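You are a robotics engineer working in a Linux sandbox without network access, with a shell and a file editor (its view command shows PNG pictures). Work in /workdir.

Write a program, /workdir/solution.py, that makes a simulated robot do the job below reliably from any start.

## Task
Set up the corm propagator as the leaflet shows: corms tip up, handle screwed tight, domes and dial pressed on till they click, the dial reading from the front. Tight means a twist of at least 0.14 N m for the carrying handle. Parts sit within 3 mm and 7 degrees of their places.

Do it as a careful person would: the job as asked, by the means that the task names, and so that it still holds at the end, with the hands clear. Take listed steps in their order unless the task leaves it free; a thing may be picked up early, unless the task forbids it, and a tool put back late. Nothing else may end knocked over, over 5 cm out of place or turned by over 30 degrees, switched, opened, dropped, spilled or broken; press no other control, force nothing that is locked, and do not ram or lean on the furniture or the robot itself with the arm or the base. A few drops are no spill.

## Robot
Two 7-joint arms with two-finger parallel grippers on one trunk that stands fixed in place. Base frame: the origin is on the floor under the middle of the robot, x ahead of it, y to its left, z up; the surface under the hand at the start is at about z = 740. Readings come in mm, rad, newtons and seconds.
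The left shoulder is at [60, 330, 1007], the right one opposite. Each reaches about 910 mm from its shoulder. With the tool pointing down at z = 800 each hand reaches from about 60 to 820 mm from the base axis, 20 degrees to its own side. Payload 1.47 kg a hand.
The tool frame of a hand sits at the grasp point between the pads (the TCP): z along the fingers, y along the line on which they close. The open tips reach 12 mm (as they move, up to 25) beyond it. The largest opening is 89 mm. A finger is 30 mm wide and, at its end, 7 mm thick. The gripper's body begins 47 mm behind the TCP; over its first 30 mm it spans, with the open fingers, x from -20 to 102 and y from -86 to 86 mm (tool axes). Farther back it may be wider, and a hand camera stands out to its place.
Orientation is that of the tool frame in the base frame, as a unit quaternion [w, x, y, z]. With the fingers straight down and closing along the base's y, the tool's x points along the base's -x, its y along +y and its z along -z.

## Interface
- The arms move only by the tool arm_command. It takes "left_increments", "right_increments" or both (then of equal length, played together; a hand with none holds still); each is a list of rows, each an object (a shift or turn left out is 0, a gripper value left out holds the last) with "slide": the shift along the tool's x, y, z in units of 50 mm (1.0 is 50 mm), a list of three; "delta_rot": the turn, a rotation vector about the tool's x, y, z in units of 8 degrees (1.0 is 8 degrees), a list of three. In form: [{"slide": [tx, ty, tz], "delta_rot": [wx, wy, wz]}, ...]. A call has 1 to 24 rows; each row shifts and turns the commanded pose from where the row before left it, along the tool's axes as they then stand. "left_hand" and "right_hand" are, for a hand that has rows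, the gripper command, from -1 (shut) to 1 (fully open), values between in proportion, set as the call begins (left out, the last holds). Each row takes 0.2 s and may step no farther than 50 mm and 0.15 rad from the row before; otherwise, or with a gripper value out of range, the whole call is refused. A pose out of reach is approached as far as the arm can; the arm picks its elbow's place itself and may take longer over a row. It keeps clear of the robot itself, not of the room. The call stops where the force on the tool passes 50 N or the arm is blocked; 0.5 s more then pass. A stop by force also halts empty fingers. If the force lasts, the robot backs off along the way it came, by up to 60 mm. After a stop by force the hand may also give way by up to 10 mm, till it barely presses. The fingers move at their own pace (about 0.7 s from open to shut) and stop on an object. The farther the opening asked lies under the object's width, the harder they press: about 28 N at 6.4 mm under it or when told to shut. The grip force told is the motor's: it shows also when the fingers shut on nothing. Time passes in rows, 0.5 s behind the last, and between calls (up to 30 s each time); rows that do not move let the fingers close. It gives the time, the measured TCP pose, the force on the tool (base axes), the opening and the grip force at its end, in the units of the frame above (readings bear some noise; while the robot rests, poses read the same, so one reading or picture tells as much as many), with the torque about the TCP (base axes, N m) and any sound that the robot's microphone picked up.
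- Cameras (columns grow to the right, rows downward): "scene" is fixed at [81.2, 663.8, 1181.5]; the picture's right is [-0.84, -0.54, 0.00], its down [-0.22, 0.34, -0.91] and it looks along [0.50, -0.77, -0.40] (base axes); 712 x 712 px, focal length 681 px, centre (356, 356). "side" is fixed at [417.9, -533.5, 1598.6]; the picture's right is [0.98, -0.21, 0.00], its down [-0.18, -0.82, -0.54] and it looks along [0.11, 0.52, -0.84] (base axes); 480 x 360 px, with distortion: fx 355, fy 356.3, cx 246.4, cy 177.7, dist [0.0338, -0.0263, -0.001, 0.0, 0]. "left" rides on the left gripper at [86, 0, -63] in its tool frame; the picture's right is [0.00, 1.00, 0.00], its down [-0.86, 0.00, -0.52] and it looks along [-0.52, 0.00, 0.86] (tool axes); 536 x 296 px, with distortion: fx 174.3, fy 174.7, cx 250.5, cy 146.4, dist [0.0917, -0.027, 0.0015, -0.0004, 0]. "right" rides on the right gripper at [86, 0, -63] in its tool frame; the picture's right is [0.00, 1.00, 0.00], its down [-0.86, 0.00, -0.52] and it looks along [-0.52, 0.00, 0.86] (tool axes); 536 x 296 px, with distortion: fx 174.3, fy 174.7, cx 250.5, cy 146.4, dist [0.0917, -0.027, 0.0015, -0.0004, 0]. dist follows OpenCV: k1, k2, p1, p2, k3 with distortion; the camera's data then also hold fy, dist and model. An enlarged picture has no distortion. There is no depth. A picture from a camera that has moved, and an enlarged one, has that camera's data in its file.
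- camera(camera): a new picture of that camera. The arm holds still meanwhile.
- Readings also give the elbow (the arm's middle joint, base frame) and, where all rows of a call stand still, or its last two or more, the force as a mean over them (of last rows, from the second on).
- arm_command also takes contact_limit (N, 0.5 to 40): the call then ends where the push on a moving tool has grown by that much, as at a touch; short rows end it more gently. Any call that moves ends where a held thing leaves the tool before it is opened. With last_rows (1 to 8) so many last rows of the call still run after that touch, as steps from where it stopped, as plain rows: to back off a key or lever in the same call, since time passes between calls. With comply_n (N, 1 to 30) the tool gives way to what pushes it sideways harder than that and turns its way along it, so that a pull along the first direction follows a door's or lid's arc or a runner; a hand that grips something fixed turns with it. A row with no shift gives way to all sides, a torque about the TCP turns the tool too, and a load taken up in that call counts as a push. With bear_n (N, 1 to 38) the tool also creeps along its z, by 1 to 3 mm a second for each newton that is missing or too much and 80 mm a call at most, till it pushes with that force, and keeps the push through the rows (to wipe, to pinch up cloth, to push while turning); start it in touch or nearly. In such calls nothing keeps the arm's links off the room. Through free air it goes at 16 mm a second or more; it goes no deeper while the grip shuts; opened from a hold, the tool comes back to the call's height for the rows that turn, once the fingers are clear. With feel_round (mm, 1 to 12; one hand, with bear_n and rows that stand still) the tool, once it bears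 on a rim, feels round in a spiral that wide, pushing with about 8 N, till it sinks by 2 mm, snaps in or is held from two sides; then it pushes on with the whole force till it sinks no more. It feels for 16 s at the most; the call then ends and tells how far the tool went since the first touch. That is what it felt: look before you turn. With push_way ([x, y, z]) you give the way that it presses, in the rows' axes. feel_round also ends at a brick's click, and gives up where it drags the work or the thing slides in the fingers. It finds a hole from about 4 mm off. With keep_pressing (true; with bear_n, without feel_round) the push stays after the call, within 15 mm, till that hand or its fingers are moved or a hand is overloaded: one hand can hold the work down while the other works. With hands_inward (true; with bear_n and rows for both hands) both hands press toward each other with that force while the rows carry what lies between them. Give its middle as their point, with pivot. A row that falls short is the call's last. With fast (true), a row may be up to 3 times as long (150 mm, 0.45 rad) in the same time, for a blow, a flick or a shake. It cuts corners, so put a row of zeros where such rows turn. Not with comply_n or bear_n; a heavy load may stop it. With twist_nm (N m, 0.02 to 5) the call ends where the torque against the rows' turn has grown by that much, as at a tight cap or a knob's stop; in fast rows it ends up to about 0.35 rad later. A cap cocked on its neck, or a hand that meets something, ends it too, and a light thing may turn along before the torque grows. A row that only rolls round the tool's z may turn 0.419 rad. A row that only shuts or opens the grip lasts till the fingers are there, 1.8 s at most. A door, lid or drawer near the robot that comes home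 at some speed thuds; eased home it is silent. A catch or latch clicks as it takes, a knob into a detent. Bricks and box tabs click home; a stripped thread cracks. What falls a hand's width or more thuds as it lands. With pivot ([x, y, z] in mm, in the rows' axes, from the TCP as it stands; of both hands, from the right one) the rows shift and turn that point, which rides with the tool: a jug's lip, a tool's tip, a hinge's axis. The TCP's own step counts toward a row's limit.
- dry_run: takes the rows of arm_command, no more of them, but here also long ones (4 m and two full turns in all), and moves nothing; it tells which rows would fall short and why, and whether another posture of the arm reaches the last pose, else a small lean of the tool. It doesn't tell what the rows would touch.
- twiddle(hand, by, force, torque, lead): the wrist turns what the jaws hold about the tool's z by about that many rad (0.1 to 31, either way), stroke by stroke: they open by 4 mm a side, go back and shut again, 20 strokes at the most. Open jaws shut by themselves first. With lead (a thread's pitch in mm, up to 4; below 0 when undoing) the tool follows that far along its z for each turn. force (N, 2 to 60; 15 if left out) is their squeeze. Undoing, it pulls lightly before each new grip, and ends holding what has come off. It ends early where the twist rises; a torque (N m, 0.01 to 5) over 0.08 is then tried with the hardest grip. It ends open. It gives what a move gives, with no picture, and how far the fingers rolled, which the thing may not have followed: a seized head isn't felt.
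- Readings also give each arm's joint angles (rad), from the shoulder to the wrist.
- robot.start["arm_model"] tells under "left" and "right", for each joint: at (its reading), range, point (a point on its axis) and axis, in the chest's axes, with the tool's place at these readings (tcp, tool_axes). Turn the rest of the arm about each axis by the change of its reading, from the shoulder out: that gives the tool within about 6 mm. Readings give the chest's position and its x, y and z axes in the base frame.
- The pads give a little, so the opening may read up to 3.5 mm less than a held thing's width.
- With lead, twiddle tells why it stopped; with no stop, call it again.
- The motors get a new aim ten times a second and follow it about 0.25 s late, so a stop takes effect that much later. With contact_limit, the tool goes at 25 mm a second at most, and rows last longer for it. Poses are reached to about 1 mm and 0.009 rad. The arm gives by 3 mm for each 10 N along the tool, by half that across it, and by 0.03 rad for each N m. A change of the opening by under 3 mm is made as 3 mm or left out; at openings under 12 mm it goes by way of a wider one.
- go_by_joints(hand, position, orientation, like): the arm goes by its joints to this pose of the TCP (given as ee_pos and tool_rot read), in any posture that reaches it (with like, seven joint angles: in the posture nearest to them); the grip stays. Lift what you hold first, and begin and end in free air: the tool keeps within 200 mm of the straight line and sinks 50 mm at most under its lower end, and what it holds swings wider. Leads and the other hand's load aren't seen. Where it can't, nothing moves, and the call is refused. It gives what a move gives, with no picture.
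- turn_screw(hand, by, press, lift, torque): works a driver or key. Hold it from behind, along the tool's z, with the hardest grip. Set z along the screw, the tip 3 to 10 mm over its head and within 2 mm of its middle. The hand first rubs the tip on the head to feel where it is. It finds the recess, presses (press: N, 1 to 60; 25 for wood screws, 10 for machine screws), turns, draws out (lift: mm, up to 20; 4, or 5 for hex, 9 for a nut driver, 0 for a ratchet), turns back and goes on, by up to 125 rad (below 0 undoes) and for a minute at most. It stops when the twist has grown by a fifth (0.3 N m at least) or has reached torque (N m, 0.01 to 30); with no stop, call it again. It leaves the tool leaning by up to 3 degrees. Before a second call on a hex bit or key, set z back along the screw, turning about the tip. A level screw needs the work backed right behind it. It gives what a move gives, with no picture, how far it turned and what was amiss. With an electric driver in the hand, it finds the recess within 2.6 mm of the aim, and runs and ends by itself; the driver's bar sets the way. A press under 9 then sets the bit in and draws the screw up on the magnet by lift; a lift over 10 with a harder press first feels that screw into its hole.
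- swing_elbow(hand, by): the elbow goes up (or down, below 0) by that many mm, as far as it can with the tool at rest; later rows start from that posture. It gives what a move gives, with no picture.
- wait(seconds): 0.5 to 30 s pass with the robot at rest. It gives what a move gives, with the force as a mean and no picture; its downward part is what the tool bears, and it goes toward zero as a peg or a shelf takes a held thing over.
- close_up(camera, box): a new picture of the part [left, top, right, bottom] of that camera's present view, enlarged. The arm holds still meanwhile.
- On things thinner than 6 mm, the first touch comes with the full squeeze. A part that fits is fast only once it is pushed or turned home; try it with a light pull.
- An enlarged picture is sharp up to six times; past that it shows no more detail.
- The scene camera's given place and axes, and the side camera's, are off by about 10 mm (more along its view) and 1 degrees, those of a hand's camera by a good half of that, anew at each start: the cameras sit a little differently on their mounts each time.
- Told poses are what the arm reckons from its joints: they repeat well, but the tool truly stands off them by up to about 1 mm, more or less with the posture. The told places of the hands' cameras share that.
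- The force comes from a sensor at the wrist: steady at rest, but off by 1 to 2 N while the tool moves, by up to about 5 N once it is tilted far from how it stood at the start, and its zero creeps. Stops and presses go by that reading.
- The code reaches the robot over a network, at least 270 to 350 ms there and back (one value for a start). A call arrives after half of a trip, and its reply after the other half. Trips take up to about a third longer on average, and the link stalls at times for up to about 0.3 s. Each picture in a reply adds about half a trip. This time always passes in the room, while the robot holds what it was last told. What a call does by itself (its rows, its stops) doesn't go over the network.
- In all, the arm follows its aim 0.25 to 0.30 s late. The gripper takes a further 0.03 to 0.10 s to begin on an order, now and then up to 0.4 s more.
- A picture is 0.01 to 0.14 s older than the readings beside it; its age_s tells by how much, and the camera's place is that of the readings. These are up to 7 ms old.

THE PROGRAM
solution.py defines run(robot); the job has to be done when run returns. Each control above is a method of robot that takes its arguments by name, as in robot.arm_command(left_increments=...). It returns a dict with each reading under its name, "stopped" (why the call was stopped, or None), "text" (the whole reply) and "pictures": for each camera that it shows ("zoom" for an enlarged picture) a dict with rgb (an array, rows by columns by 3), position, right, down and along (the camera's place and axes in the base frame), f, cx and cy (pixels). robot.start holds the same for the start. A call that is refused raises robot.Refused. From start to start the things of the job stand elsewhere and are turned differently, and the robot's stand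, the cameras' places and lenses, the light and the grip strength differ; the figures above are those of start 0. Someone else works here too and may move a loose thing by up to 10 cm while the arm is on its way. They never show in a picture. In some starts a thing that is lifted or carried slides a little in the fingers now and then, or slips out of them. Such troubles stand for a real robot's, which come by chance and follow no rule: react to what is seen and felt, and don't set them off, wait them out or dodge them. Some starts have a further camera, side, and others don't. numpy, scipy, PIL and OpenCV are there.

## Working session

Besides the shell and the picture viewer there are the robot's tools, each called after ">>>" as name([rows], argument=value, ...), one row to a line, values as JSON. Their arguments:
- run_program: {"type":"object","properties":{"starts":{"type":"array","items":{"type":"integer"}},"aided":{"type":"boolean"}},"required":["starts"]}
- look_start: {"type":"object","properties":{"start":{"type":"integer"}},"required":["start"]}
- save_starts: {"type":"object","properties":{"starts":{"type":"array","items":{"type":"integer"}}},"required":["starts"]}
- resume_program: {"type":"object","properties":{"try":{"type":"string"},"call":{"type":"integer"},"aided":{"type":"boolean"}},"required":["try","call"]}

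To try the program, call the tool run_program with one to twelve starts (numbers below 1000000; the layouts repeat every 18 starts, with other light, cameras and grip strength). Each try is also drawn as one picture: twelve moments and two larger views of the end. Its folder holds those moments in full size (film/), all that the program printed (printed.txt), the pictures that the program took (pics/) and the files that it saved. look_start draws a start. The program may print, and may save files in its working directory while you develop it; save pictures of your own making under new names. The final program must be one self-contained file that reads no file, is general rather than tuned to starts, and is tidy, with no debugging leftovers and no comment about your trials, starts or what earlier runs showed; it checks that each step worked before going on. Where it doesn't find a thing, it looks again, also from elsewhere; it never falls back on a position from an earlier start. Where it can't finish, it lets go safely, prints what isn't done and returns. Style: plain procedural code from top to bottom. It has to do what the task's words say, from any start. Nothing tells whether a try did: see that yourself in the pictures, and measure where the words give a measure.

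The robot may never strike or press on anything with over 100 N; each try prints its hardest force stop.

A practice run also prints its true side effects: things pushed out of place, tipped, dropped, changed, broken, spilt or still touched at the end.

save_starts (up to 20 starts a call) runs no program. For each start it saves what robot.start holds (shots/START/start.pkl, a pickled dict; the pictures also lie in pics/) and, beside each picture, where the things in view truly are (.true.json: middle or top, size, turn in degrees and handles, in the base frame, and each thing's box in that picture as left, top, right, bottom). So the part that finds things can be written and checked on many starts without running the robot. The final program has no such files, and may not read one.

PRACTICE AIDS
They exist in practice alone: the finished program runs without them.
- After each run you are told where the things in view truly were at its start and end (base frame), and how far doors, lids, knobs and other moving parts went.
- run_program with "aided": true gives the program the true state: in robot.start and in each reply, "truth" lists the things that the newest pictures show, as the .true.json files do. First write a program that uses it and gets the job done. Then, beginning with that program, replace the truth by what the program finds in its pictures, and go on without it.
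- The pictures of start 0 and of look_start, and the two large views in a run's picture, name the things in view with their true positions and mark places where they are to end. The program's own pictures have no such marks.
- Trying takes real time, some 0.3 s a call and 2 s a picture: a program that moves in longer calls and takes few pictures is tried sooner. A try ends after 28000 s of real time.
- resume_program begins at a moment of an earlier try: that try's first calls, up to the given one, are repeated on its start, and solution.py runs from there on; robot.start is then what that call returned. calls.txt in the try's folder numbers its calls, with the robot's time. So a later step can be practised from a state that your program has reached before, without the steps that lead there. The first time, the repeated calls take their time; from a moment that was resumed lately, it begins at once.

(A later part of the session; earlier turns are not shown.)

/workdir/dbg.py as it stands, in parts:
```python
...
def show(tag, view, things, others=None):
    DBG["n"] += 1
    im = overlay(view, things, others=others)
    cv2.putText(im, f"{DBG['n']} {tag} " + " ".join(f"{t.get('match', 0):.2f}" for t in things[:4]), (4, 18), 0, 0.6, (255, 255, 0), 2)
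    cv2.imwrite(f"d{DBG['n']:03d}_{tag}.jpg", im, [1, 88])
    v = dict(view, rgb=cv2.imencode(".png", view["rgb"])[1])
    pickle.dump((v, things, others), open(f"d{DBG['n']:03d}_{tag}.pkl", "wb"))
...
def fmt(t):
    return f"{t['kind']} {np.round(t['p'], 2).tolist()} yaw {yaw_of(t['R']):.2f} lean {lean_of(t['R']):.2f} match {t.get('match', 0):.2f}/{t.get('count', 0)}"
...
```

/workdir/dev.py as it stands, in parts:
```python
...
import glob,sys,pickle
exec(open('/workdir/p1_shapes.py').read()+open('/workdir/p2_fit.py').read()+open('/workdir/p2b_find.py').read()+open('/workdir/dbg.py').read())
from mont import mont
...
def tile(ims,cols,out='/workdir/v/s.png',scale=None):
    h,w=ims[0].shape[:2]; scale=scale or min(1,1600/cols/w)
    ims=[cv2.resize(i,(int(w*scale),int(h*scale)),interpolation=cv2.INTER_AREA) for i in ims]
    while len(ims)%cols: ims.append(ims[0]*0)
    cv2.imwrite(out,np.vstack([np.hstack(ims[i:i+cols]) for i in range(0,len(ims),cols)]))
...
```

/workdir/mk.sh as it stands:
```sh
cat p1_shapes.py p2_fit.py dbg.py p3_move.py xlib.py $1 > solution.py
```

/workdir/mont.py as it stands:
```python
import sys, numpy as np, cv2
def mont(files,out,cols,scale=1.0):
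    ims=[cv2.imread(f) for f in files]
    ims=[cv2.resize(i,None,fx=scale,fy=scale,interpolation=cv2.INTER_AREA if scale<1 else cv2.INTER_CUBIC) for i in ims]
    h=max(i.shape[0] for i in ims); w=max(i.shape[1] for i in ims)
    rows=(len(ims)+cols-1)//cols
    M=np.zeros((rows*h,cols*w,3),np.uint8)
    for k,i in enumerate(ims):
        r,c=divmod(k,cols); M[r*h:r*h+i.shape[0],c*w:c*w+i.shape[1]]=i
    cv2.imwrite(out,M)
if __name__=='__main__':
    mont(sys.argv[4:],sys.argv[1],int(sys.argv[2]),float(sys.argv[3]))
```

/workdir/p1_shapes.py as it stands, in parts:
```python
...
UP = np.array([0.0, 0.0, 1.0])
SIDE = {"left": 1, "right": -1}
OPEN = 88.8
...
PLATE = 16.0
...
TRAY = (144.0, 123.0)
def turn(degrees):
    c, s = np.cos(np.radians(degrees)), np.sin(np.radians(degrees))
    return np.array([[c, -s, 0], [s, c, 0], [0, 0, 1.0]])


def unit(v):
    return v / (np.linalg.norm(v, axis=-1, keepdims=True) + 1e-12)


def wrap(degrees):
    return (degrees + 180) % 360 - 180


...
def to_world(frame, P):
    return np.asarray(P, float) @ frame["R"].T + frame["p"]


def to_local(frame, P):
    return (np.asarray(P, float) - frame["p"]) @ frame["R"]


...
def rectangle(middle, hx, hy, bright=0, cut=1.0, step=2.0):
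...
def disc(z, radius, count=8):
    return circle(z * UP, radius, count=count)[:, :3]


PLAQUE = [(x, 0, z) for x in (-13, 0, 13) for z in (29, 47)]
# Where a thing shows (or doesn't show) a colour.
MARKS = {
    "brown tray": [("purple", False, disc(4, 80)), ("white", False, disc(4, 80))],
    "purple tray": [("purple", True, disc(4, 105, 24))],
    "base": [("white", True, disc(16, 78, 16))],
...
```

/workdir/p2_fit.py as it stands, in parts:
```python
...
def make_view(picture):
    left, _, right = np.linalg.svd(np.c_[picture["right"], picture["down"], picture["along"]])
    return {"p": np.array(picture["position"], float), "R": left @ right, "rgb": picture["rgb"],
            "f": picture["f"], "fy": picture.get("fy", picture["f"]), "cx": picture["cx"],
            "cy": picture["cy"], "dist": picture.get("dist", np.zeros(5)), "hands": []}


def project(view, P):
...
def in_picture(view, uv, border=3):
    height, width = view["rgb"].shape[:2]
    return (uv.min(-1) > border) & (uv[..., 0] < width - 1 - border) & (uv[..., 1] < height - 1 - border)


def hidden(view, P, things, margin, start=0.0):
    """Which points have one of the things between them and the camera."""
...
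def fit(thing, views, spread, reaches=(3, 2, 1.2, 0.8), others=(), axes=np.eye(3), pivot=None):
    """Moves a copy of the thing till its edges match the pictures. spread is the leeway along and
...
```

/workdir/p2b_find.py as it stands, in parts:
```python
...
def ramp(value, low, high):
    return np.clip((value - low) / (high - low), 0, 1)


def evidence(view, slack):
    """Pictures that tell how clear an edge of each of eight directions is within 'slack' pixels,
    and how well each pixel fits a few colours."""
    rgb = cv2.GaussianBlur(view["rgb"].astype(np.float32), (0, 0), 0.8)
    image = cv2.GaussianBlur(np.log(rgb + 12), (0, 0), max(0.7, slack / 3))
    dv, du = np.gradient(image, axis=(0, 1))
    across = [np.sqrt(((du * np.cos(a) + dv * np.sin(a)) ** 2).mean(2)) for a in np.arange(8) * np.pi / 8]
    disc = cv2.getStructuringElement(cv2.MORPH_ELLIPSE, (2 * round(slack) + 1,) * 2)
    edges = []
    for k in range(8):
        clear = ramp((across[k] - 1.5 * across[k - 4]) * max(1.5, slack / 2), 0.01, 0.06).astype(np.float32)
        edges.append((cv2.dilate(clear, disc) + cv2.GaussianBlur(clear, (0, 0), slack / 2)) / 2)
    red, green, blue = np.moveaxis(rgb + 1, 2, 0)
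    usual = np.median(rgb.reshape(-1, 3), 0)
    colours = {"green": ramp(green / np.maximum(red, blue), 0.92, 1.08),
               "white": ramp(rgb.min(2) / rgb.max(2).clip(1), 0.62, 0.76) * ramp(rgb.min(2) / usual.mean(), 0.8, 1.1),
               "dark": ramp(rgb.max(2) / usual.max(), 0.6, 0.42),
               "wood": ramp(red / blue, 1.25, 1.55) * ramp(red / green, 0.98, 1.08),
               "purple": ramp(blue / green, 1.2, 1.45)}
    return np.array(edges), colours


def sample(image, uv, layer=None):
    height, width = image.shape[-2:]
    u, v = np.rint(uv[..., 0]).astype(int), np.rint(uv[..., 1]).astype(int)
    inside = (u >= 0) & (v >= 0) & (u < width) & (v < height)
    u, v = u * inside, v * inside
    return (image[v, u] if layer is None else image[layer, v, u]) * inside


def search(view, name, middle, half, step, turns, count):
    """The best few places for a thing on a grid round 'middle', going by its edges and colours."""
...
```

```bash
cd /workdir; python3 - <<'EOF'
s=open('/workdir/p2b_find.py').read()
a=s.index('    red, green, blue = np.moveaxis'); b=s.index('    return np.array(edges), colours')
s=s[:a]+'''    red, green, blue = np.moveaxis((rgb + 1) / view["white"], 2, 0)
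    light = np.maximum(red, np.maximum(green, blue))
    light /= np.median(light)
    tint = np.stack([np.log(red / green), np.log(green / blue)], -1)
    colours = {"green": ramp(green / np.maximum(red, blue), 0.96, 1.12),
               "pale": ramp(np.linalg.norm(tint, axis=-1), 0.32, 0.2) * ramp(light, 0.7, 0.95),
               "dark": ramp(light, 0.62, 0.45),
               "wood": ramp(tint[..., 1], 0.1, 0.22) * ramp(tint[..., 0], 0.0, 0.1),
               "brown": ramp(np.linalg.norm(tint - (0.15, 0.1), axis=-1), 0.14, 0.07),
               "purple": ramp(tint[..., 1], -0.15, -0.28)}
'''+s[b:]
open('/workdir/p2b_find.py','w').write(s)
s=open('/workdir/p1_shapes.py').read()
s=s.replace('''[("purple", False, disc(4, 80)), ("white", False, disc(4, 80))]''','''[("brown", True, BRIM)]''').replace('''disc(4, 105, 24)''','BRIM').replace('"white", ','"pale", ')
s=s.replace('PLAQUE = ','BRIM = rectangle(10 * UP, TRAY[0] - 14, TRAY[1] - 14, step=25)[:, :3]\nPLAQUE = ')
open('/workdir/p1_shapes.py','w').write(s)
s=open('/workdir/p2_fit.py').read()
s=s.replace('"hands": []}','"hands": [], "white": np.ones(3)}')
open('/workdir/p2_fit.py','w').write(s)
EOF
cat > p3_move.py <<'EOF'


# ---------------------------------------------------------------- arms
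STATE = {}
ARMS = {"left": {}, "right": {}}


def orient(yaw, tilt):
    """Tool pointing down, its camera side turned away from 'yaw', its fingers leant toward it by 'tilt'."""
    return Rot.from_euler("ZY", [yaw, -tilt], degrees=True).as_matrix() @ np.diag([-1.0, 1.0, -1.0])


def shoulder(hand):
    return np.array([60.0, 330.0 * SIDE[hand], 1007.0])


def heading(hand, p):
    return np.degrees(np.arctan2(p[1] - shoulder(hand)[1], p[0] - shoulder(hand)[0]))


def wrist_yaw(hand, p, yaw):
    """The same yaw, give or take whole turns, as the wrist would reach it at p."""
    middle = heading(hand, p) + 180 * SIDE[hand]
    return middle + wrap(yaw - middle)


def stretch(hand, p, R):
    """How far upper arm and forearm have to span for this pose; they can span 648 mm."""
    way = shoulder(hand) - p + 269 * R[:, 2]
    along = way @ R[:, 2]
    return np.hypot(along, np.linalg.norm(way - along * R[:, 2]) - 76)


def within_reach(hand, p, R):
    p = np.array(p, float)
    for _ in range(100):
        if stretch(hand, p, R) > 625:
            p[:2] += 4 * unit((shoulder(hand) - p)[:2])
    return p


def note(reply):
    for hand, arm in ARMS.items():
        w, x, y, z = reply[hand + "_tool_rot"]
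        arm.update(p=np.array(reply[hand + "_ee_pos"], float), R=Rot.from_quat([x, y, z, w]).as_matrix(),
                   gap=reply[hand + "_finger_gap"], force=np.array(reply[hand + "_ft_force"], float),
                   joints=reply[hand + "_joint angles"])
    STATE["reply"] = reply
    return reply


def take_aim_from_reading(hand):
    arm = ARMS[hand]
    yaw = np.degrees(np.arctan2(-arm["R"][0, 1], arm["R"][1, 1]))
    rough = heading(hand, arm["p"]) + SIDE[hand] * (np.degrees(arm["joints"][6]) + 180)
    rough = arm.get("yaw", rough) if abs(wrap(yaw - arm.get("yaw", yaw))) < 5 else rough
    z = turn(-yaw) @ arm["R"][:, 2]
    arm.update(aim=arm["p"].copy(), aim_R=arm["R"].copy(), yaw=rough + wrap(yaw - rough),
               tilt=np.degrees(np.arctan2(z[0], -z[2])))


def move(hand, p=None, yaw=None, tilt=None, gap=None, step=45.0, still=2, **options):
    arm = ARMS[hand]
    p = arm["aim"] if p is None else np.array(p, float)
    yaw = arm["yaw"] if yaw is None else yaw
    tilt = arm["tilt"] if tilt is None else tilt
    count = int(max(1, np.ceil(np.linalg.norm(p - arm["aim"]) / step),
                    np.ceil(np.hypot(yaw - arm["yaw"], tilt - arm["tilt"]) / 8)))
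    rows, at, R = [], arm["aim"], arm["aim_R"]
    for s in np.arange(1, count + 1) / count:
        next_p = arm["aim"] + s * (p - arm["aim"])
        next_R = orient(arm["yaw"] + s * (yaw - arm["yaw"]), arm["tilt"] + s * (tilt - arm["tilt"]))
        rows.append({"slide": ((next_p - at) @ R / 50).tolist(),
                     "delta_rot": (Rot.from_matrix(R.T @ next_R).as_rotvec(degrees=True) / 8).tolist()})
        at, R = next_p, next_R
    rows += [{}] * still
    if gap is not None:
        options[hand + "_hand"] = float(np.clip(2 * gap / OPEN - 1, -1, 1))
    for first in range(0, len(rows), 24):
        reply = note(STATE["robot"].arm_command(**{hand + "_increments": rows[first:first + 24]}, **options))
        if reply["stopped"] or "out of reach" in reply["text"] or "bear_n" in options or "comply_n" in options:
            take_aim_from_reading(hand)
            return reply
    arm.update(aim=at, aim_R=R, yaw=yaw, tilt=tilt)
    return reply


def settle(hand, p, within=0.4):
    """Goes to p and trims the aim till the measured pose is there."""
    arm, p = ARMS[hand], np.array(p, float)
    move(hand, p)
    for attempt in range(4):
        miss = p - arm["p"]
        if np.linalg.norm(miss * (1, 1, 0.5)) < within + 0.1 * attempt:
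            break
        arm["aim"] = p - miss * (1.0 if attempt == 0 else 0.7)
        move(hand, p)


def tool(hand):
    return {"kind": "hand", "p": ARMS[hand]["p"], "R": ARMS[hand]["R"], "gap": ARMS[hand]["gap"]}


def hand_view(hand, view):
    """A view from a hand's camera, set where the calibration says the camera really sits."""
    arm = ARMS[hand]
    return dict(view, p=to_world(arm, arm["mount"]["p"]), R=arm["R"] @ arm["mount"]["R"],
                hands=[tool(hand)], white=arm["white"])


def ball(p, size):
    return p + size / 2 * unit(np.indices((3, 3, 3)).reshape(3, -1).T - 1.0)


def look(hand, P):
    """An enlarged picture that takes in these points."""
    lens = hand_view(hand, ARMS[hand]["lens"])
    frame = np.array(lens["rgb"].shape[1::-1])
    uv = np.clip(project(lens, P), 0, frame)
    half = frame * np.clip((np.ptp(uv, axis=0) / frame).max(), 1 / 6, 0.98) / 2
    middle = np.clip((uv.min(0) + uv.max(0)) / 2, half, frame - half)
    reply = STATE["robot"].close_up(camera=hand, box=np.r_[middle - half, middle + half].tolist())
    return hand_view(hand, make_view(reply["pictures"]["zoom"]))


def begin(robot):
    STATE["robot"] = robot
    note(robot.start)
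    for hand, arm in ARMS.items():
        take_aim_from_reading(hand)
        lens = make_view(robot.start["pictures"][hand])
        arm.update(lens=lens, white=np.ones(3), mount={"p": to_local(arm, lens["p"]), "R": arm["R"].T @ lens["R"]})
EOF
cat > x11.py <<'EOF'


def look_from(hand, target, back, height, swing=22):
    yaw = heading(hand, target) + SIDE[hand] * swing
    move(hand, within_reach(hand, target + turn(yaw) @ (-back, 0, height), orient(yaw, 0)), yaw, 0, gap=OPEN)


def calibrate(hand, base):
    arm = ARMS[hand]
    look_from(hand, base["p"], 65, 150)
    view = look(hand, ball(arm["p"], 70))
    for reaches in ((8, 5, 3, 2, 1.2, 0.8), (2, 1.2, 0.8)):
        frame = view["hands"][0]
        base = fit(base, [view], (10, 10, 10, 1, 1, 3), reaches)
        level = Rot.align_vectors([UP], [base["R"][:, 2]])[0].as_matrix()
        view = dict(view, R=level @ view["R"])
        base = dict(base, p=view["p"] + level @ (base["p"] - view["p"]), R=level @ base["R"])
        fingers = fit(frame, [view], (8, 8, 8, 0, 0, 1), reaches, axes=frame["R"])
        arm["mount"] = {"p": to_local(fingers, view["p"]), "R": fingers["R"].T @ view["R"]}
        old, view = view, hand_view(hand, view)
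        base = dict(base, p=to_world(view, to_local(old, base["p"])), R=view["R"] @ old["R"].T @ base["R"])
    plate = to_world(base, disc(PLATE, 78, 60))
    uv = project(view, plate)[~hidden(view, plate, view["hands"], 3)]
    white = np.median([sample(view["rgb"][..., k], uv[in_picture(view, uv)]) for k in range(3)], 1)
    arm["white"] = white / white.mean()
    show("cal", view, [base, frame]); print(hand, arm["mount"]["p"].round(2), arm["white"].round(2), fmt(base), "%.2f" % fingers["match"])
    return base


def run(robot):
    begin(robot)
    for h in ARMS:
        move(h, [360, 400 * SIDE[h], 1020], 35 * SIDE[h], 0)
    area = np.array([640, 30, 740.])
    trays = {}
    for h, name in (("left", "brown tray"), ("right", "purple tray")):
        look_from(h, area, 170, 300)
        v = look(h, ball(area, 500))
        b = search(v, "base", area, (190, 190), 6, [turn(a) for a in range(0, 360, 5)], 1)[0]
        b = fit(b, [v], (10, 10, 0, 0, 0, 5), (6, 4, 2.5)); show("base", v, [b]); print(fmt(b), b["score"])
        b = calibrate(h, b)
        mid = b["p"] + (-20, 280 * SIDE[h], 0)
        look_from(h, mid, 100, 310)
        v = look(h, ball(mid, 560))
        f = search(v, name, mid, (150, 130), 6, [turn(a) for a in range(-20, 21, 4)], 2)
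        t = fit(f[0], [v], (10, 10, 3, 0, 0, 5), (8, 5, 3, 2)); show("tray", v, [t]); print(fmt(t), f[0]["score"], f[1]["score"])
        look_from(h, t["p"], 45, 260)
        v = look(h, to_world(t, [(x * 135, y * 115, z) for x in (-1, 1) for y in (-1, 1) for z in (0, 40)]))
        t = fit(t, [v], (10, 10, 3, 0, 0, 5), (4, 3, 2)); show("survey", v, [t]); print(fmt(t))
        if h == "left":
            r = robot.close_up(camera=h, box=[170, 70, 330, 230])["pictures"]["zoom"]; print(r["rgb"].shape, r["f"], r["cx"], r["cy"])
        move(h, [360, 400 * SIDE[h], 1020], 35 * SIDE[h], 0)
EOF
echo 'cat p1_shapes.py p2_fit.py p2b_find.py dbg.py p3_move.py $@ > solution.py' > mk.sh; sh mk.sh x11.py
```

```text
(no output)
```

>>> run_program(starts=[22,23,9,10,11,12,13,14,17])

```text
start 22: the program ran to its end; ended at 56 s after 23 calls; force stops 0; side effects: none; picture: runs/021_start22/film.png
truly, at the start (base frame, mm): propagator base middle [740.0, -29.0, 756.0], turned -90.0 degrees; green cup middle [674.0, 311.0, 762.0], turned -87.0 degrees; dark corm middle [581.0, 338.0, 761.0], turned -87.0 degrees; black corm label middle [560.0, -235.0, 769.0], turned -90.0 degrees; green cup middle [679.0, 221.0, 762.0], turned -87.0 degrees; pale corm middle [584.0, 286.0, 761.0], turned -87.0 degrees; white corm label middle [603.0, -235.0, 769.0], turned -90.0 degrees; green cup middle [757.0, 315.0, 762.0], turned -87.0 degrees; dark corm middle [590.0, 183.0, 761.0], turned -87.0 degrees; black corm label middle [560.0, -300.0, 769.0], turned -90.0 degrees; green cup middle [762.0, 226.0, 762.0], turned -87.0 degrees; pale corm middle [587.0, 235.0, 761.0], turned -87.0 degrees; white corm label middle [603.0, -300.0, 769.0], turned -90.0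 degrees; clear dome middle [677.0, -265.0, 770.0], turned -90.0 degrees; clear dome middle [677.0, -355.0, 770.0], turned -90.0 degrees; clear dome middle [760.0, -265.0, 770.0], turned -90.0 degrees
truly, at the end (base frame, mm): propagator base middle [740.0, -29.0, 756.0], turned -90.0 degrees; green cup middle [674.0, 311.0, 762.0], turned -87.0 degrees; dark corm middle [581.0, 338.0, 761.0], turned -87.0 degrees; black corm label middle [560.0, -235.0, 769.0], turned -90.0 degrees; green cup middle [679.0, 221.0, 762.0], turned -87.0 degrees; pale corm middle [584.0, 286.0, 761.0], turned -87.0 degrees; white corm label middle [603.0, -235.0, 769.0], turned -90.0 degrees; green cup middle [757.0, 315.0, 762.0], turned -87.0 degrees; dark corm middle [590.0, 183.0, 761.0], turned -87.0 degrees; black corm label middle [560.0, -300.0, 769.0], turned -90.0 degrees; green cup middle [762.0, 226.0, 762.0], turned -87.0 degrees; pale corm middle [587.0, 235.0, 761.0], turned -87.0 degrees; white corm label middle [603.0, -300.0, 769.0], turned -90.0 degrees; clear dome middle [677.0, -265.0, 770.0], turned -90.0 degrees; clear dome middle [677.0, -355.0, 770.0], turned -90.0 degrees; clear dome middle [760.0, -265.0, 770.0], turned -90.0 degrees
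base [755.95, -23.22, 740.0] yaw -90.02 lean 0.00 match 0.67/640 0.7878693
left [ 78.61  -0.82 -58.59] [1.05 1.02 0.93] base [767.09, -20.15, 728.9] yaw -89.16 lean 0.00 match 0.91/497 0.49
tray [671.67, 274.28, 727.36] yaw 4.04 lean 0.00 match 0.96/114 0.7556096 0.390692
tray [671.76, 275.42, 727.05] yaw 4.10 lean 0.00 match 0.99/116
(294, 536, 3) 326.3 268.7 140.5
base [756.79, -27.84, 740.0] yaw -89.83 lean 0.00 match 0.31/640 0.7344915
right [ 82.41   5.52 -55.63] [1.07 1.01 0.92] base [775.31, -32.79, 743.76] yaw -91.19 lean 0.00 match 0.35/452 0.48
tray [682.75, -322.52, 745.96] yaw -2.90 lean 0.00 match 0.83/104 0.6568157 0.5623573
tray [682.8, -321.77, 746.38] yaw -2.80 lean 0.00 match 0.74/107

start 23: the program ran to its end; ended at 49 s after 22 calls; force stops 0; side effects: none; picture: runs/021_start23/film.png
truly, at the start (base frame, mm): propagator base middle [676.0, 135.0, 756.0], turned -84.0 degrees; green cup middle [677.0, 465.0, 762.0], turned -90.0 degrees; dark corm middle [585.0, 498.0, 761.0], turned -90.0 degrees; black corm label middle [560.0, -85.0, 769.0], turned -90.0 degrees; green cup middle [677.0, 375.0, 762.0], turned -90.0 degrees; pale corm middle [585.0, 446.0, 761.0], turned -90.0 degrees; white corm label middle [603.0, -85.0, 769.0], turned -90.0 degrees; green cup middle [760.0, 465.0, 762.0], turned -90.0 degrees; dark corm middle [585.0, 342.0, 761.0], turned -90.0 degrees; black corm label middle [560.0, -150.0, 769.0], turned -90.0 degrees; green cup middle [781.0, 325.0, 762.0], turned -28.0 degrees; pale corm middle [585.0, 394.0, 761.0], turned -90.0 degrees; white corm label middle [603.0, -150.0, 769.0], turned -90.0 degrees; clear dome middle [685.0, -103.0, 770.0], turned -77.0 degrees; clear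 dome middle [677.0, -205.0, 770.0], turned -90.0 degrees; clear dome middle [760.0, -115.0, 770.0], turned -90.0 degrees
truly, at the end (base frame, mm): propagator base middle [676.0, 135.0, 756.0], turned -84.0 degrees; green cup middle [677.0, 465.0, 762.0], turned -90.0 degrees; dark corm middle [585.0, 498.0, 761.0], turned -90.0 degrees; black corm label middle [560.0, -85.0, 769.0], turned -90.0 degrees; green cup middle [677.0, 375.0, 762.0], turned -90.0 degrees; pale corm middle [585.0, 446.0, 761.0], turned -90.0 degrees; white corm label middle [603.0, -85.0, 769.0], turned -90.0 degrees; green cup middle [760.0, 465.0, 762.0], turned -90.0 degrees; dark corm middle [585.0, 342.0, 761.0], turned -90.0 degrees; black corm label middle [560.0, -150.0, 769.0], turned -90.0 degrees; green cup middle [781.0, 325.0, 762.0], turned -28.0 degrees; pale corm middle [585.0, 394.0, 761.0], turned -90.0 degrees; white corm label middle [603.0, -150.0, 769.0], turned -90.0 degrees; clear dome middle [685.0, -103.0, 770.0], turned -77.0 degrees; clear dome middle [677.0, -205.0, 770.0], turned -90.0 degrees; clear dome middle [760.0, -115.0, 770.0], turned -90.0 degrees
base [695.77, 141.47, 740.0] yaw -84.28 lean 0.00 match 0.57/640 0.7916516
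left [ 80.04  -0.45 -58.9 ] [1.12 0.99 0.89] base [691.92, 136.81, 739.76] yaw -83.41 lean 0.00 match 0.96/284 1.00
tray [664.89, 419.74, 740.08] yaw 0.46 lean 0.00 match 0.92/118 0.77626395 0.51458776
tray [665.19, 419.23, 739.32] yaw 0.22 lean 0.00 match 0.97/114
(294, 536, 3) 326.3 268.7 140.5
base [692.18, 133.63, 740.0] yaw -83.56 lean 0.00 match 0.89/640 0.7977342
right [ 87.59  -2.12 -66.93] [1.06 1.   0.94] base [690.96, 137.07, 738.73] yaw -83.52 lean 0.00 match 0.93/496 1.00
tray [663.29, -159.51, 736.18] yaw 0.01 lean 0.00 match 0.95/118 0.8051087 0.5059557
tray [664.17, -159.39, 735.89] yaw 0.05 lean 0.00 match 0.94/110

start 9: the program ran to its end; ended at 39 s after 21 calls; force stops 0; side effects: none; picture: runs/021_start9/film.png
truly, at the start (base frame, mm): propagator base middle [607.0, 27.0, 756.0], turned -76.0 degrees; green cup middle [558.0, 356.0, 762.0], turned -89.0 degrees; dark corm middle [466.0, 388.0, 761.0], turned -89.0 degrees; black corm label middle [460.0, -185.0, 769.0], turned -90.0 degrees; green cup middle [579.0, 234.0, 762.0], turned 3.0 degrees; pale corm middle [467.0, 336.0, 761.0], turned -89.0 degrees; white corm label middle [503.0, -185.0, 769.0], turned -90.0 degrees; green cup middle [641.0, 357.0, 762.0], turned -89.0 degrees; dark corm middle [468.0, 232.0, 761.0], turned -89.0 degrees; black corm label middle [460.0, -250.0, 769.0], turned -90.0 degrees; green cup middle [658.0, 237.0, 762.0], turned -40.0 degrees; pale corm middle [467.0, 284.0, 761.0], turned -89.0 degrees; white corm label middle [503.0, -250.0, 769.0], turned -90.0 degrees; clear dome middle [577.0, -215.0, 770.0], turned -90.0 degrees; clear dome middle [577.0, -305.0, 770.0], turned -90.0 degrees; clear dome middle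 [660.0, -215.0, 770.0], turned -90.0 degrees
truly, at the end (base frame, mm): propagator base middle [607.0, 27.0, 756.0], turned -76.0 degrees; green cup middle [558.0, 356.0, 762.0], turned -89.0 degrees; dark corm middle [466.0, 388.0, 761.0], turned -89.0 degrees; black corm label middle [460.0, -185.0, 769.0], turned -90.0 degrees; green cup middle [579.0, 234.0, 762.0], turned 3.0 degrees; pale corm middle [467.0, 336.0, 761.0], turned -89.0 degrees; white corm label middle [503.0, -185.0, 769.0], turned -90.0 degrees; green cup middle [641.0, 357.0, 762.0], turned -89.0 degrees; dark corm middle [468.0, 232.0, 761.0], turned -89.0 degrees; black corm label middle [460.0, -250.0, 769.0], turned -90.0 degrees; green cup middle [658.0, 237.0, 762.0], turned -40.0 degrees; pale corm middle [467.0, 284.0, 761.0], turned -89.0 degrees; white corm label middle [503.0, -250.0, 769.0], turned -90.0 degrees; clear dome middle [577.0, -215.0, 770.0], turned -90.0 degrees; clear dome middle [577.0, -305.0, 770.0], turned -90.0 degrees; clear dome middle [660.0, -215.0, 770.0], turned -90.0 degrees
base [619.38, 23.84, 740.0] yaw -76.25 lean 0.00 match 0.94/640 0.793557
left [ 81.88   6.79 -66.35] [1. 1. 1.] base [621.83, 30.4, 739.48] yaw -76.24 lean 0.00 match 0.96/351 1.00
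tray [546.18, 309.13, 739.95] yaw 0.70 lean 0.00 match 0.84/118 0.7324094 0.4340781
tray [546.5, 309.55, 738.85] yaw 0.70 lean 0.00 match 0.85/117
(294, 536, 3) 326.3 268.7 140.5
base [620.44, 27.89, 740.0] yaw -76.39 lean 0.00 match 0.77/640 0.74999374
right [ 87.69   1.84 -66.18] [1.04 0.99 0.97] base [622.75, 29.5, 740.03] yaw -76.33 lean 0.00 match 0.94/300 0.97
tray [562.84, -261.62, 737.7] yaw -0.25 lean 0.00 match 0.98/118 0.83681476 0.45602596
tray [563.62, -262.38, 738.59] yaw -0.25 lean 0.00 match 0.96/115

start 10: the program ran to its end; ended at 40 s after 21 calls; force stops 0; side effects: none; picture: runs/021_start10/film.png
truly, at the start (base frame, mm): propagator base middle [630.0, 9.0, 756.0], turned 87.0 degrees; green cup middle [623.0, 360.0, 762.0], turned -94.0 degrees; dark corm middle [533.0, 399.0, 761.0], turned -94.0 degrees; black corm label middle [510.0, -185.0, 769.0], turned -90.0 degrees; green cup middle [617.0, 270.0, 762.0], turned -94.0 degrees; pale corm middle [530.0, 347.0, 761.0], turned -94.0 degrees; white corm label middle [553.0, -185.0, 769.0], turned -90.0 degrees; green cup middle [705.0, 354.0, 762.0], turned -94.0 degrees; dark corm middle [523.0, 243.0, 761.0], turned -94.0 degrees; black corm label middle [510.0, -250.0, 769.0], turned -90.0 degrees; green cup middle [700.0, 264.0, 762.0], turned -94.0 degrees; pale corm middle [526.0, 295.0, 761.0], turned -94.0 degrees; white corm label middle [553.0, -250.0, 769.0], turned -90.0 degrees; clear dome middle [627.0, -215.0, 770.0], turned -90.0 degrees; clear dome middle [627.0, -305.0, 770.0], turned -90.0 degrees; clear dome middle [710.0, -215.0, 770.0], turned -90.0 degrees
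truly, at the end (base frame, mm): propagator base middle [630.0, 9.0, 756.0], turned 87.0 degrees; green cup middle [623.0, 360.0, 762.0], turned -94.0 degrees; dark corm middle [533.0, 399.0, 761.0], turned -94.0 degrees; black corm label middle [510.0, -185.0, 769.0], turned -90.0 degrees; green cup middle [617.0, 270.0, 762.0], turned -94.0 degrees; pale corm middle [530.0, 347.0, 761.0], turned -94.0 degrees; white corm label middle [553.0, -185.0, 769.0], turned -90.0 degrees; green cup middle [705.0, 354.0, 762.0], turned -94.0 degrees; dark corm middle [523.0, 243.0, 761.0], turned -94.0 degrees; black corm label middle [510.0, -250.0, 769.0], turned -90.0 degrees; green cup middle [700.0, 264.0, 762.0], turned -94.0 degrees; pale corm middle [526.0, 295.0, 761.0], turned -94.0 degrees; white corm label middle [553.0, -250.0, 769.0], turned -90.0 degrees; clear dome middle [627.0, -215.0, 770.0], turned -90.0 degrees; clear dome middle [627.0, -305.0, 770.0], turned -90.0 degrees; clear dome middle [710.0, -215.0, 770.0], turned -90.0 degrees
base [621.25, 14.55, 740.0] yaw 87.62 lean 0.00 match 0.75/640 0.8019241
left [ 84.7    0.74 -63.68] [1.05 1.   0.95] base [614.62, 8.73, 741.37] yaw 84.71 lean 0.00 match 0.97/387 0.90
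tray [608.73, 310.02, 741.23] yaw -6.30 lean 0.00 match 0.95/118 0.783003 0.48950565
tray [607.42, 313.07, 740.9] yaw -6.21 lean 0.00 match 0.99/117
(294, 536, 3) 326.3 268.7 140.5
base [621.7, 8.55, 740.0] yaw 88.14 lean 0.00 match 0.52/640 0.7776412
right [ 84.02   9.21 -60.25] [1.04 0.99 0.97] base [615.1, 7.92, 742.72] yaw 82.97 lean 0.00 match 0.99/416 0.72
tray [612.0, -267.16, 741.06] yaw -4.28 lean 0.00 match 0.98/118 0.802862 0.511905
tray [613.41, -267.48, 740.35] yaw -4.30 lean 0.00 match 0.92/116

start 11: the program ran to its end; ended at 41 s after 21 calls; force stops 0; side effects: none; picture: runs/021_start11/film.png
truly, at the start (base frame, mm): propagator base middle [722.0, 34.0, 756.0], turned -83.0 degrees; green cup middle [677.0, 365.0, 762.0], turned -90.0 degrees; dark corm middle [585.0, 398.0, 761.0], turned -90.0 degrees; black corm label middle [560.0, -185.0, 769.0], turned -90.0 degrees; green cup middle [677.0, 275.0, 762.0], turned -90.0 degrees; pale corm middle [585.0, 346.0, 761.0], turned -90.0 degrees; white corm label middle [603.0, -185.0, 769.0], turned -90.0 degrees; green cup middle [760.0, 365.0, 762.0], turned -90.0 degrees; dark corm middle [585.0, 242.0, 761.0], turned -90.0 degrees; black corm label middle [560.0, -250.0, 769.0], turned -90.0 degrees; green cup middle [746.0, 227.0, 762.0], turned -91.0 degrees; pale corm middle [585.0, 294.0, 761.0], turned -90.0 degrees; white corm label middle [603.0, -250.0, 769.0], turned -90.0 degrees; clear dome middle [677.0, -215.0, 770.0], turned -90.0 degrees; clear dome middle [677.0, -305.0, 770.0], turned -90.0 degrees; clear dome middle [760.0, -215.0, 770.0], turned -90.0 degrees
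truly, at the end (base frame, mm): propagator base middle [722.0, 34.0, 756.0], turned -83.0 degrees; green cup middle [677.0, 365.0, 762.0], turned -90.0 degrees; dark corm middle [585.0, 398.0, 761.0], turned -90.0 degrees; black corm label middle [560.0, -185.0, 769.0], turned -90.0 degrees; green cup middle [677.0, 275.0, 762.0], turned -90.0 degrees; pale corm middle [585.0, 346.0, 761.0], turned -90.0 degrees; white corm label middle [603.0, -185.0, 769.0], turned -90.0 degrees; green cup middle [760.0, 365.0, 762.0], turned -90.0 degrees; dark corm middle [585.0, 242.0, 761.0], turned -90.0 degrees; black corm label middle [560.0, -250.0, 769.0], turned -90.0 degrees; green cup middle [746.0, 227.0, 762.0], turned -91.0 degrees; pale corm middle [585.0, 294.0, 761.0], turned -90.0 degrees; white corm label middle [603.0, -250.0, 769.0], turned -90.0 degrees; clear dome middle [677.0, -215.0, 770.0], turned -90.0 degrees; clear dome middle [677.0, -305.0, 770.0], turned -90.0 degrees; clear dome middle [760.0, -215.0, 770.0], turned -90.0 degrees
base [725.87, 42.01, 740.0] yaw -83.10 lean 0.00 match 0.70/640 0.76280457
left [ 82.33  -1.39 -63.41] [1.04 1.01 0.95] base [736.82, 35.67, 738.63] yaw -82.67 lean 0.00 match 0.91/336 1.00
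tray [663.94, 320.05, 736.19] yaw -0.03 lean 0.00 match 0.86/118 0.7994671 0.3995859
tray [664.66, 320.22, 736.29] yaw -0.15 lean 0.00 match 0.97/114
(294, 536, 3) 326.3 268.7 140.5
base [731.57, 38.73, 740.0] yaw -83.17 lean 0.00 match 0.68/640 0.74941254
right [ 91.51  -1.65 -73.37] [1.05 1.01 0.94] base [737.02, 36.1, 739.2] yaw -82.67 lean 0.00 match 0.91/465 0.99
tray [664.15, -260.99, 737.33] yaw 0.06 lean 0.00 match 0.96/118 0.8483096 0.47652
tray [664.67, -261.24, 738.57] yaw 0.02 lean 0.00 match 0.97/115

start 12: the program ran to its end; ended at 48 s after 22 calls; force stops 0; side effects: none; picture: runs/021_start12/film.png
truly, at the start (base frame, mm): propagator base middle [656.0, 66.0, 756.0], turned -93.0 degrees; green cup middle [619.0, 422.0, 762.0], turned -84.0 degrees; dark corm middle [524.0, 445.0, 761.0], turned -84.0 degrees; black corm label middle [510.0, -135.0, 769.0], turned -90.0 degrees; green cup middle [628.0, 332.0, 762.0], turned -84.0 degrees; pale corm middle [529.0, 394.0, 761.0], turned -84.0 degrees; white corm label middle [553.0, -135.0, 769.0], turned -90.0 degrees; green cup middle [701.0, 430.0, 762.0], turned -84.0 degrees; dark corm middle [539.0, 290.0, 761.0], turned -84.0 degrees; black corm label middle [510.0, -200.0, 769.0], turned -90.0 degrees; green cup middle [708.0, 317.0, 762.0], turned 99.0 degrees; pale corm middle [534.0, 342.0, 761.0], turned -84.0 degrees; white corm label middle [553.0, -200.0, 769.0], turned -90.0 degrees; clear dome middle [627.0, -165.0, 770.0], turned -90.0 degrees; clear dome middle [627.0, -255.0, 770.0], turned -90.0 degrees; clear dome middle [710.0, -165.0, 770.0], turned -90.0 degrees
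truly, at the end (base frame, mm): propagator base middle [656.0, 66.0, 756.0], turned -93.0 degrees; green cup middle [619.0, 422.0, 762.0], turned -84.0 degrees; dark corm middle [524.0, 445.0, 761.0], turned -84.0 degrees; black corm label middle [510.0, -135.0, 769.0], turned -90.0 degrees; green cup middle [628.0, 332.0, 762.0], turned -84.0 degrees; pale corm middle [529.0, 394.0, 761.0], turned -84.0 degrees; white corm label middle [553.0, -135.0, 769.0], turned -90.0 degrees; green cup middle [701.0, 430.0, 762.0], turned -84.0 degrees; dark corm middle [539.0, 290.0, 761.0], turned -84.0 degrees; black corm label middle [510.0, -200.0, 769.0], turned -90.0 degrees; green cup middle [708.0, 317.0, 762.0], turned 99.0 degrees; pale corm middle [534.0, 342.0, 761.0], turned -84.0 degrees; white corm label middle [553.0, -200.0, 769.0], turned -90.0 degrees; clear dome middle [627.0, -165.0, 770.0], turned -90.0 degrees; clear dome middle [627.0, -255.0, 770.0], turned -90.0 degrees; clear dome middle [710.0, -165.0, 770.0], turned -90.0 degrees
base [673.16, 55.74, 740.0] yaw -93.27 lean 0.00 match 0.63/640 0.80478495
left [ 85.09  -5.49 -60.71] [1.02 0.99 1.  ] base [667.56, 65.17, 745.47] yaw -89.14 lean 0.00 match 0.93/295 0.68
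tray [604.86, 371.31, 745.35] yaw 9.48 lean 0.00 match 0.99/118 0.7785604 0.44576558
tray [607.9, 371.71, 745.12] yaw 9.47 lean 0.00 match 0.97/117
(294, 536, 3) 326.3 268.7 140.5
base [667.08, 71.44, 740.0] yaw -92.73 lean 0.00 match 0.93/640 0.7707067
right [ 85.61  -5.32 -66.69] [1.01 1.   0.99] base [671.37, 64.86, 738.95] yaw -93.43 lean 0.00 match 0.98/364 1.00
tray [613.26, -211.21, 738.47] yaw -0.37 lean 0.00 match 0.96/118 0.77590823 0.444702
tray [614.22, -211.52, 739.24] yaw -0.43 lean 0.00 match 0.97/114

start 13: the program ran to its end; ended at 48 s after 22 calls; force stops 0; side effects: none; picture: runs/021_start13/film.png
truly, at the start (base frame, mm): propagator base middle [640.0, 84.0, 756.0], turned -98.0 degrees; green cup middle [626.0, 409.0, 762.0], turned -88.0 degrees; dark corm middle [533.0, 440.0, 761.0], turned -88.0 degrees; black corm label middle [510.0, -135.0, 769.0], turned -90.0 degrees; green cup middle [625.0, 296.0, 762.0], turned 114.0 degrees; pale corm middle [535.0, 388.0, 761.0], turned -88.0 degrees; white corm label middle [553.0, -135.0, 769.0], turned -90.0 degrees; green cup middle [709.0, 412.0, 762.0], turned -88.0 degrees; dark corm middle [538.0, 284.0, 761.0], turned -88.0 degrees; black corm label middle [510.0, -200.0, 769.0], turned -90.0 degrees; green cup middle [733.0, 338.0, 762.0], turned -112.0 degrees; pale corm middle [536.0, 336.0, 761.0], turned -88.0 degrees; white corm label middle [553.0, -200.0, 769.0], turned -90.0 degrees; clear dome middle [627.0, -165.0, 770.0], turned -90.0 degrees; clear dome middle [627.0, -255.0, 770.0], turned -90.0 degrees; clear dome middle [710.0, -165.0, 770.0], turned -90.0 degrees
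truly, at the end (base frame, mm): propagator base middle [640.0, 84.0, 756.0], turned -98.0 degrees; green cup middle [626.0, 409.0, 762.0], turned -88.0 degrees; dark corm middle [533.0, 440.0, 761.0], turned -88.0 degrees; black corm label middle [510.0, -135.0, 769.0], turned -90.0 degrees; green cup middle [625.0, 296.0, 762.0], turned 114.0 degrees; pale corm middle [535.0, 388.0, 761.0], turned -88.0 degrees; white corm label middle [553.0, -135.0, 769.0], turned -90.0 degrees; green cup middle [709.0, 412.0, 762.0], turned -88.0 degrees; dark corm middle [538.0, 284.0, 761.0], turned -88.0 degrees; black corm label middle [510.0, -200.0, 769.0], turned -90.0 degrees; green cup middle [733.0, 338.0, 762.0], turned -112.0 degrees; pale corm middle [536.0, 336.0, 761.0], turned -88.0 degrees; white corm label middle [553.0, -200.0, 769.0], turned -90.0 degrees; clear dome middle [627.0, -165.0, 770.0], turned -90.0 degrees; clear dome middle [627.0, -255.0, 770.0], turned -90.0 degrees; clear dome middle [710.0, -165.0, 770.0], turned -90.0 degrees
base [658.75, 80.34, 740.0] yaw -99.41 lean 0.00 match 0.45/640 0.780659
left [ 78.33   2.05 -54.66] [1.08 1.   0.92] base [655.63, 81.29, 738.74] yaw -98.44 lean 0.00 match 0.98/307 0.95
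tray [614.15, 363.63, 736.11] yaw 1.86 lean 0.00 match 0.98/118 0.74032044 0.421662
tray [614.46, 364.07, 736.34] yaw 1.82 lean 0.00 match 0.99/113
(294, 536, 3) 326.3 268.7 140.5
base [657.76, 89.41, 740.0] yaw -98.63 lean 0.00 match 0.89/640 0.7906153
right [ 88.74  -3.1  -64.47] [1.08 1.   0.91] base [655.31, 81.56, 739.33] yaw -98.31 lean 0.00 match 0.96/352 0.98
tray [613.73, -210.62, 737.65] yaw -0.23 lean 0.00 match 0.95/118 0.8372375 0.4916692
tray [613.95, -211.01, 738.48] yaw 0.08 lean 0.00 match 0.93/113

start 14: the program ran to its end; ended at 41 s after 21 calls; force stops 0; side effects: none; picture: runs/021_start14/film.png
truly, at the start (base frame, mm): propagator base middle [619.0, -29.0, 756.0], turned 79.0 degrees; green cup middle [567.0, 319.0, 762.0], turned -86.0 degrees; dark corm middle [473.0, 345.0, 761.0], turned -86.0 degrees; black corm label middle [460.0, -235.0, 769.0], turned -90.0 degrees; green cup middle [565.0, 252.0, 762.0], turned 89.0 degrees; pale corm middle [477.0, 293.0, 761.0], turned -86.0 degrees; white corm label middle [503.0, -235.0, 769.0], turned -90.0 degrees; green cup middle [650.0, 325.0, 762.0], turned -86.0 degrees; dark corm middle [485.0, 189.0, 761.0], turned -86.0 degrees; black corm label middle [460.0, -300.0, 769.0], turned -90.0 degrees; green cup middle [680.0, 187.0, 762.0], turned 28.0 degrees; pale corm middle [481.0, 241.0, 761.0], turned -86.0 degrees; white corm label middle [503.0, -300.0, 769.0], turned -90.0 degrees; clear dome middle [564.0, -275.0, 770.0], turned -123.0 degrees; clear dome middle [577.0, -355.0, 770.0], turned -90.0 degrees; clear dome middle [660.0, -265.0, 770.0], turned -90.0 degrees
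truly, at the end (base frame, mm): propagator base middle [619.0, -29.0, 756.0], turned 79.0 degrees; green cup middle [567.0, 319.0, 762.0], turned -86.0 degrees; dark corm middle [473.0, 345.0, 761.0], turned -86.0 degrees; black corm label middle [460.0, -235.0, 769.0], turned -90.0 degrees; green cup middle [565.0, 252.0, 762.0], turned 89.0 degrees; pale corm middle [477.0, 293.0, 761.0], turned -86.0 degrees; white corm label middle [503.0, -235.0, 769.0], turned -90.0 degrees; green cup middle [650.0, 325.0, 762.0], turned -86.0 degrees; dark corm middle [485.0, 189.0, 761.0], turned -86.0 degrees; black corm label middle [460.0, -300.0, 769.0], turned -90.0 degrees; green cup middle [680.0, 187.0, 762.0], turned 28.0 degrees; pale corm middle [481.0, 241.0, 761.0], turned -86.0 degrees; white corm label middle [503.0, -300.0, 769.0], turned -90.0 degrees; clear dome middle [564.0, -275.0, 770.0], turned -123.0 degrees; clear dome middle [577.0, -355.0, 770.0], turned -90.0 degrees; clear dome middle [660.0, -265.0, 770.0], turned -90.0 degrees
base [606.46, -26.46, 740.0] yaw 79.56 lean 0.00 match 0.94/640 0.8024771
left [ 92.73  -0.22 -65.73] [1.06 1.02 0.92] base [604.67, -25.23, 738.85] yaw 79.45 lean 0.00 match 0.96/388 1.00
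tray [558.13, 270.56, 738.79] yaw 4.24 lean 0.00 match 0.98/118 0.7327653 0.5342833
tray [558.22, 272.39, 738.28] yaw 4.34 lean 0.00 match 0.97/114
(294, 536, 3) 326.3 268.7 140.5
base [595.59, -20.99, 740.0] yaw 79.04 lean 0.00 match 0.78/640 0.7780656
right [ 82.14  -2.29 -69.41] [1.09 1.   0.92] base [603.86, -25.82, 738.94] yaw 79.33 lean 0.00 match 0.91/446 0.99
tray [563.4, -310.79, 737.65] yaw -0.09 lean 0.00 match 0.96/118 0.8112914 0.48439288
tray [563.31, -310.82, 737.27] yaw -0.14 lean 0.00 match 0.95/116

start 17: the program ran to its end; ended at 38 s after 21 calls; force stops 0; side effects: none; picture: runs/021_start17/film.png
truly, at the start (base frame, mm): propagator base middle [578.0, 69.0, 756.0], turned -177.0 degrees; green cup middle [559.0, 408.0, 762.0], turned -85.0 degrees; dark corm middle [465.0, 433.0, 761.0], turned -85.0 degrees; black corm label middle [460.0, -135.0, 769.0], turned -90.0 degrees; green cup middle [567.0, 318.0, 762.0], turned -85.0 degrees; pale corm middle [469.0, 381.0, 761.0], turned -85.0 degrees; white corm label middle [503.0, -135.0, 769.0], turned -90.0 degrees; green cup middle [642.0, 415.0, 762.0], turned -85.0 degrees; dark corm middle [478.0, 278.0, 761.0], turned -85.0 degrees; black corm label middle [460.0, -200.0, 769.0], turned -90.0 degrees; green cup middle [658.0, 289.0, 762.0], turned -114.0 degrees; pale corm middle [474.0, 329.0, 761.0], turned -85.0 degrees; white corm label middle [503.0, -200.0, 769.0], turned -90.0 degrees; clear dome middle [577.0, -165.0, 770.0], turned -90.0 degrees; clear dome middle [577.0, -255.0, 770.0], turned -90.0 degrees; clear dome middle [660.0, -165.0, 770.0], turned -90.0 degrees
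truly, at the end (base frame, mm): propagator base middle [578.0, 69.0, 756.0], turned -177.0 degrees; green cup middle [559.0, 408.0, 762.0], turned -85.0 degrees; dark corm middle [465.0, 433.0, 761.0], turned -85.0 degrees; black corm label middle [460.0, -135.0, 769.0], turned -90.0 degrees; green cup middle [567.0, 318.0, 762.0], turned -85.0 degrees; pale corm middle [469.0, 381.0, 761.0], turned -85.0 degrees; white corm label middle [503.0, -135.0, 769.0], turned -90.0 degrees; green cup middle [642.0, 415.0, 762.0], turned -85.0 degrees; dark corm middle [478.0, 278.0, 761.0], turned -85.0 degrees; black corm label middle [460.0, -200.0, 769.0], turned -90.0 degrees; green cup middle [658.0, 289.0, 762.0], turned -114.0 degrees; pale corm middle [474.0, 329.0, 761.0], turned -85.0 degrees; white corm label middle [503.0, -200.0, 769.0], turned -90.0 degrees; clear dome middle [577.0, -165.0, 770.0], turned -90.0 degrees; clear dome middle [577.0, -255.0, 770.0], turned -90.0 degrees; clear dome middle [660.0, -165.0, 770.0], turned -90.0 degrees
base [572.44, 59.15, 740.0] yaw -176.41 lean 0.00 match 0.71/640 0.7971394
left [ 83.45   0.36 -58.07] [1.06 1.01 0.93] base [575.61, 55.08, 744.13] yaw -178.62 lean 0.00 match 0.98/361 0.76
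tray [549.05, 357.77, 744.28] yaw 2.75 lean 0.00 match 0.96/118 0.7625973 0.47379044
tray [548.28, 360.17, 744.45] yaw 2.99 lean 0.00 match 0.91/114
(294, 536, 3) 326.3 268.7 140.5
base [578.28, 45.49, 740.0] yaw -176.01 lean 0.00 match 0.79/640 0.79823035
right [ 89.31   5.89 -67.07] [1.02 1.02 0.96] base [578.4, 54.52, 739.02] yaw -176.67 lean 0.00 match 0.98/393 0.99
tray [564.41, -209.44, 736.97] yaw -0.02 lean 0.00 match 0.95/118 0.78488064 0.4825914
tray [564.27, -209.32, 735.46] yaw 0.01 lean 0.00 match 0.88/112
```

```bash
cd /workdir; cat > tv.py <<'EOF'
exec(open('/workdir/dev.py').read())
ims=[]
for s,n in ((22,2),(22,6),(10,2),(10,6),(12,2),(17,2),(9,2),(13,2),(11,6)):
    ims.append(cv2.imread(glob.glob(f'runs/021_start{s}/d{n:03d}_*.jpg')[0]))
tile(ims,3)
EOF
python3 tv.py
```

```text
(no output)
```

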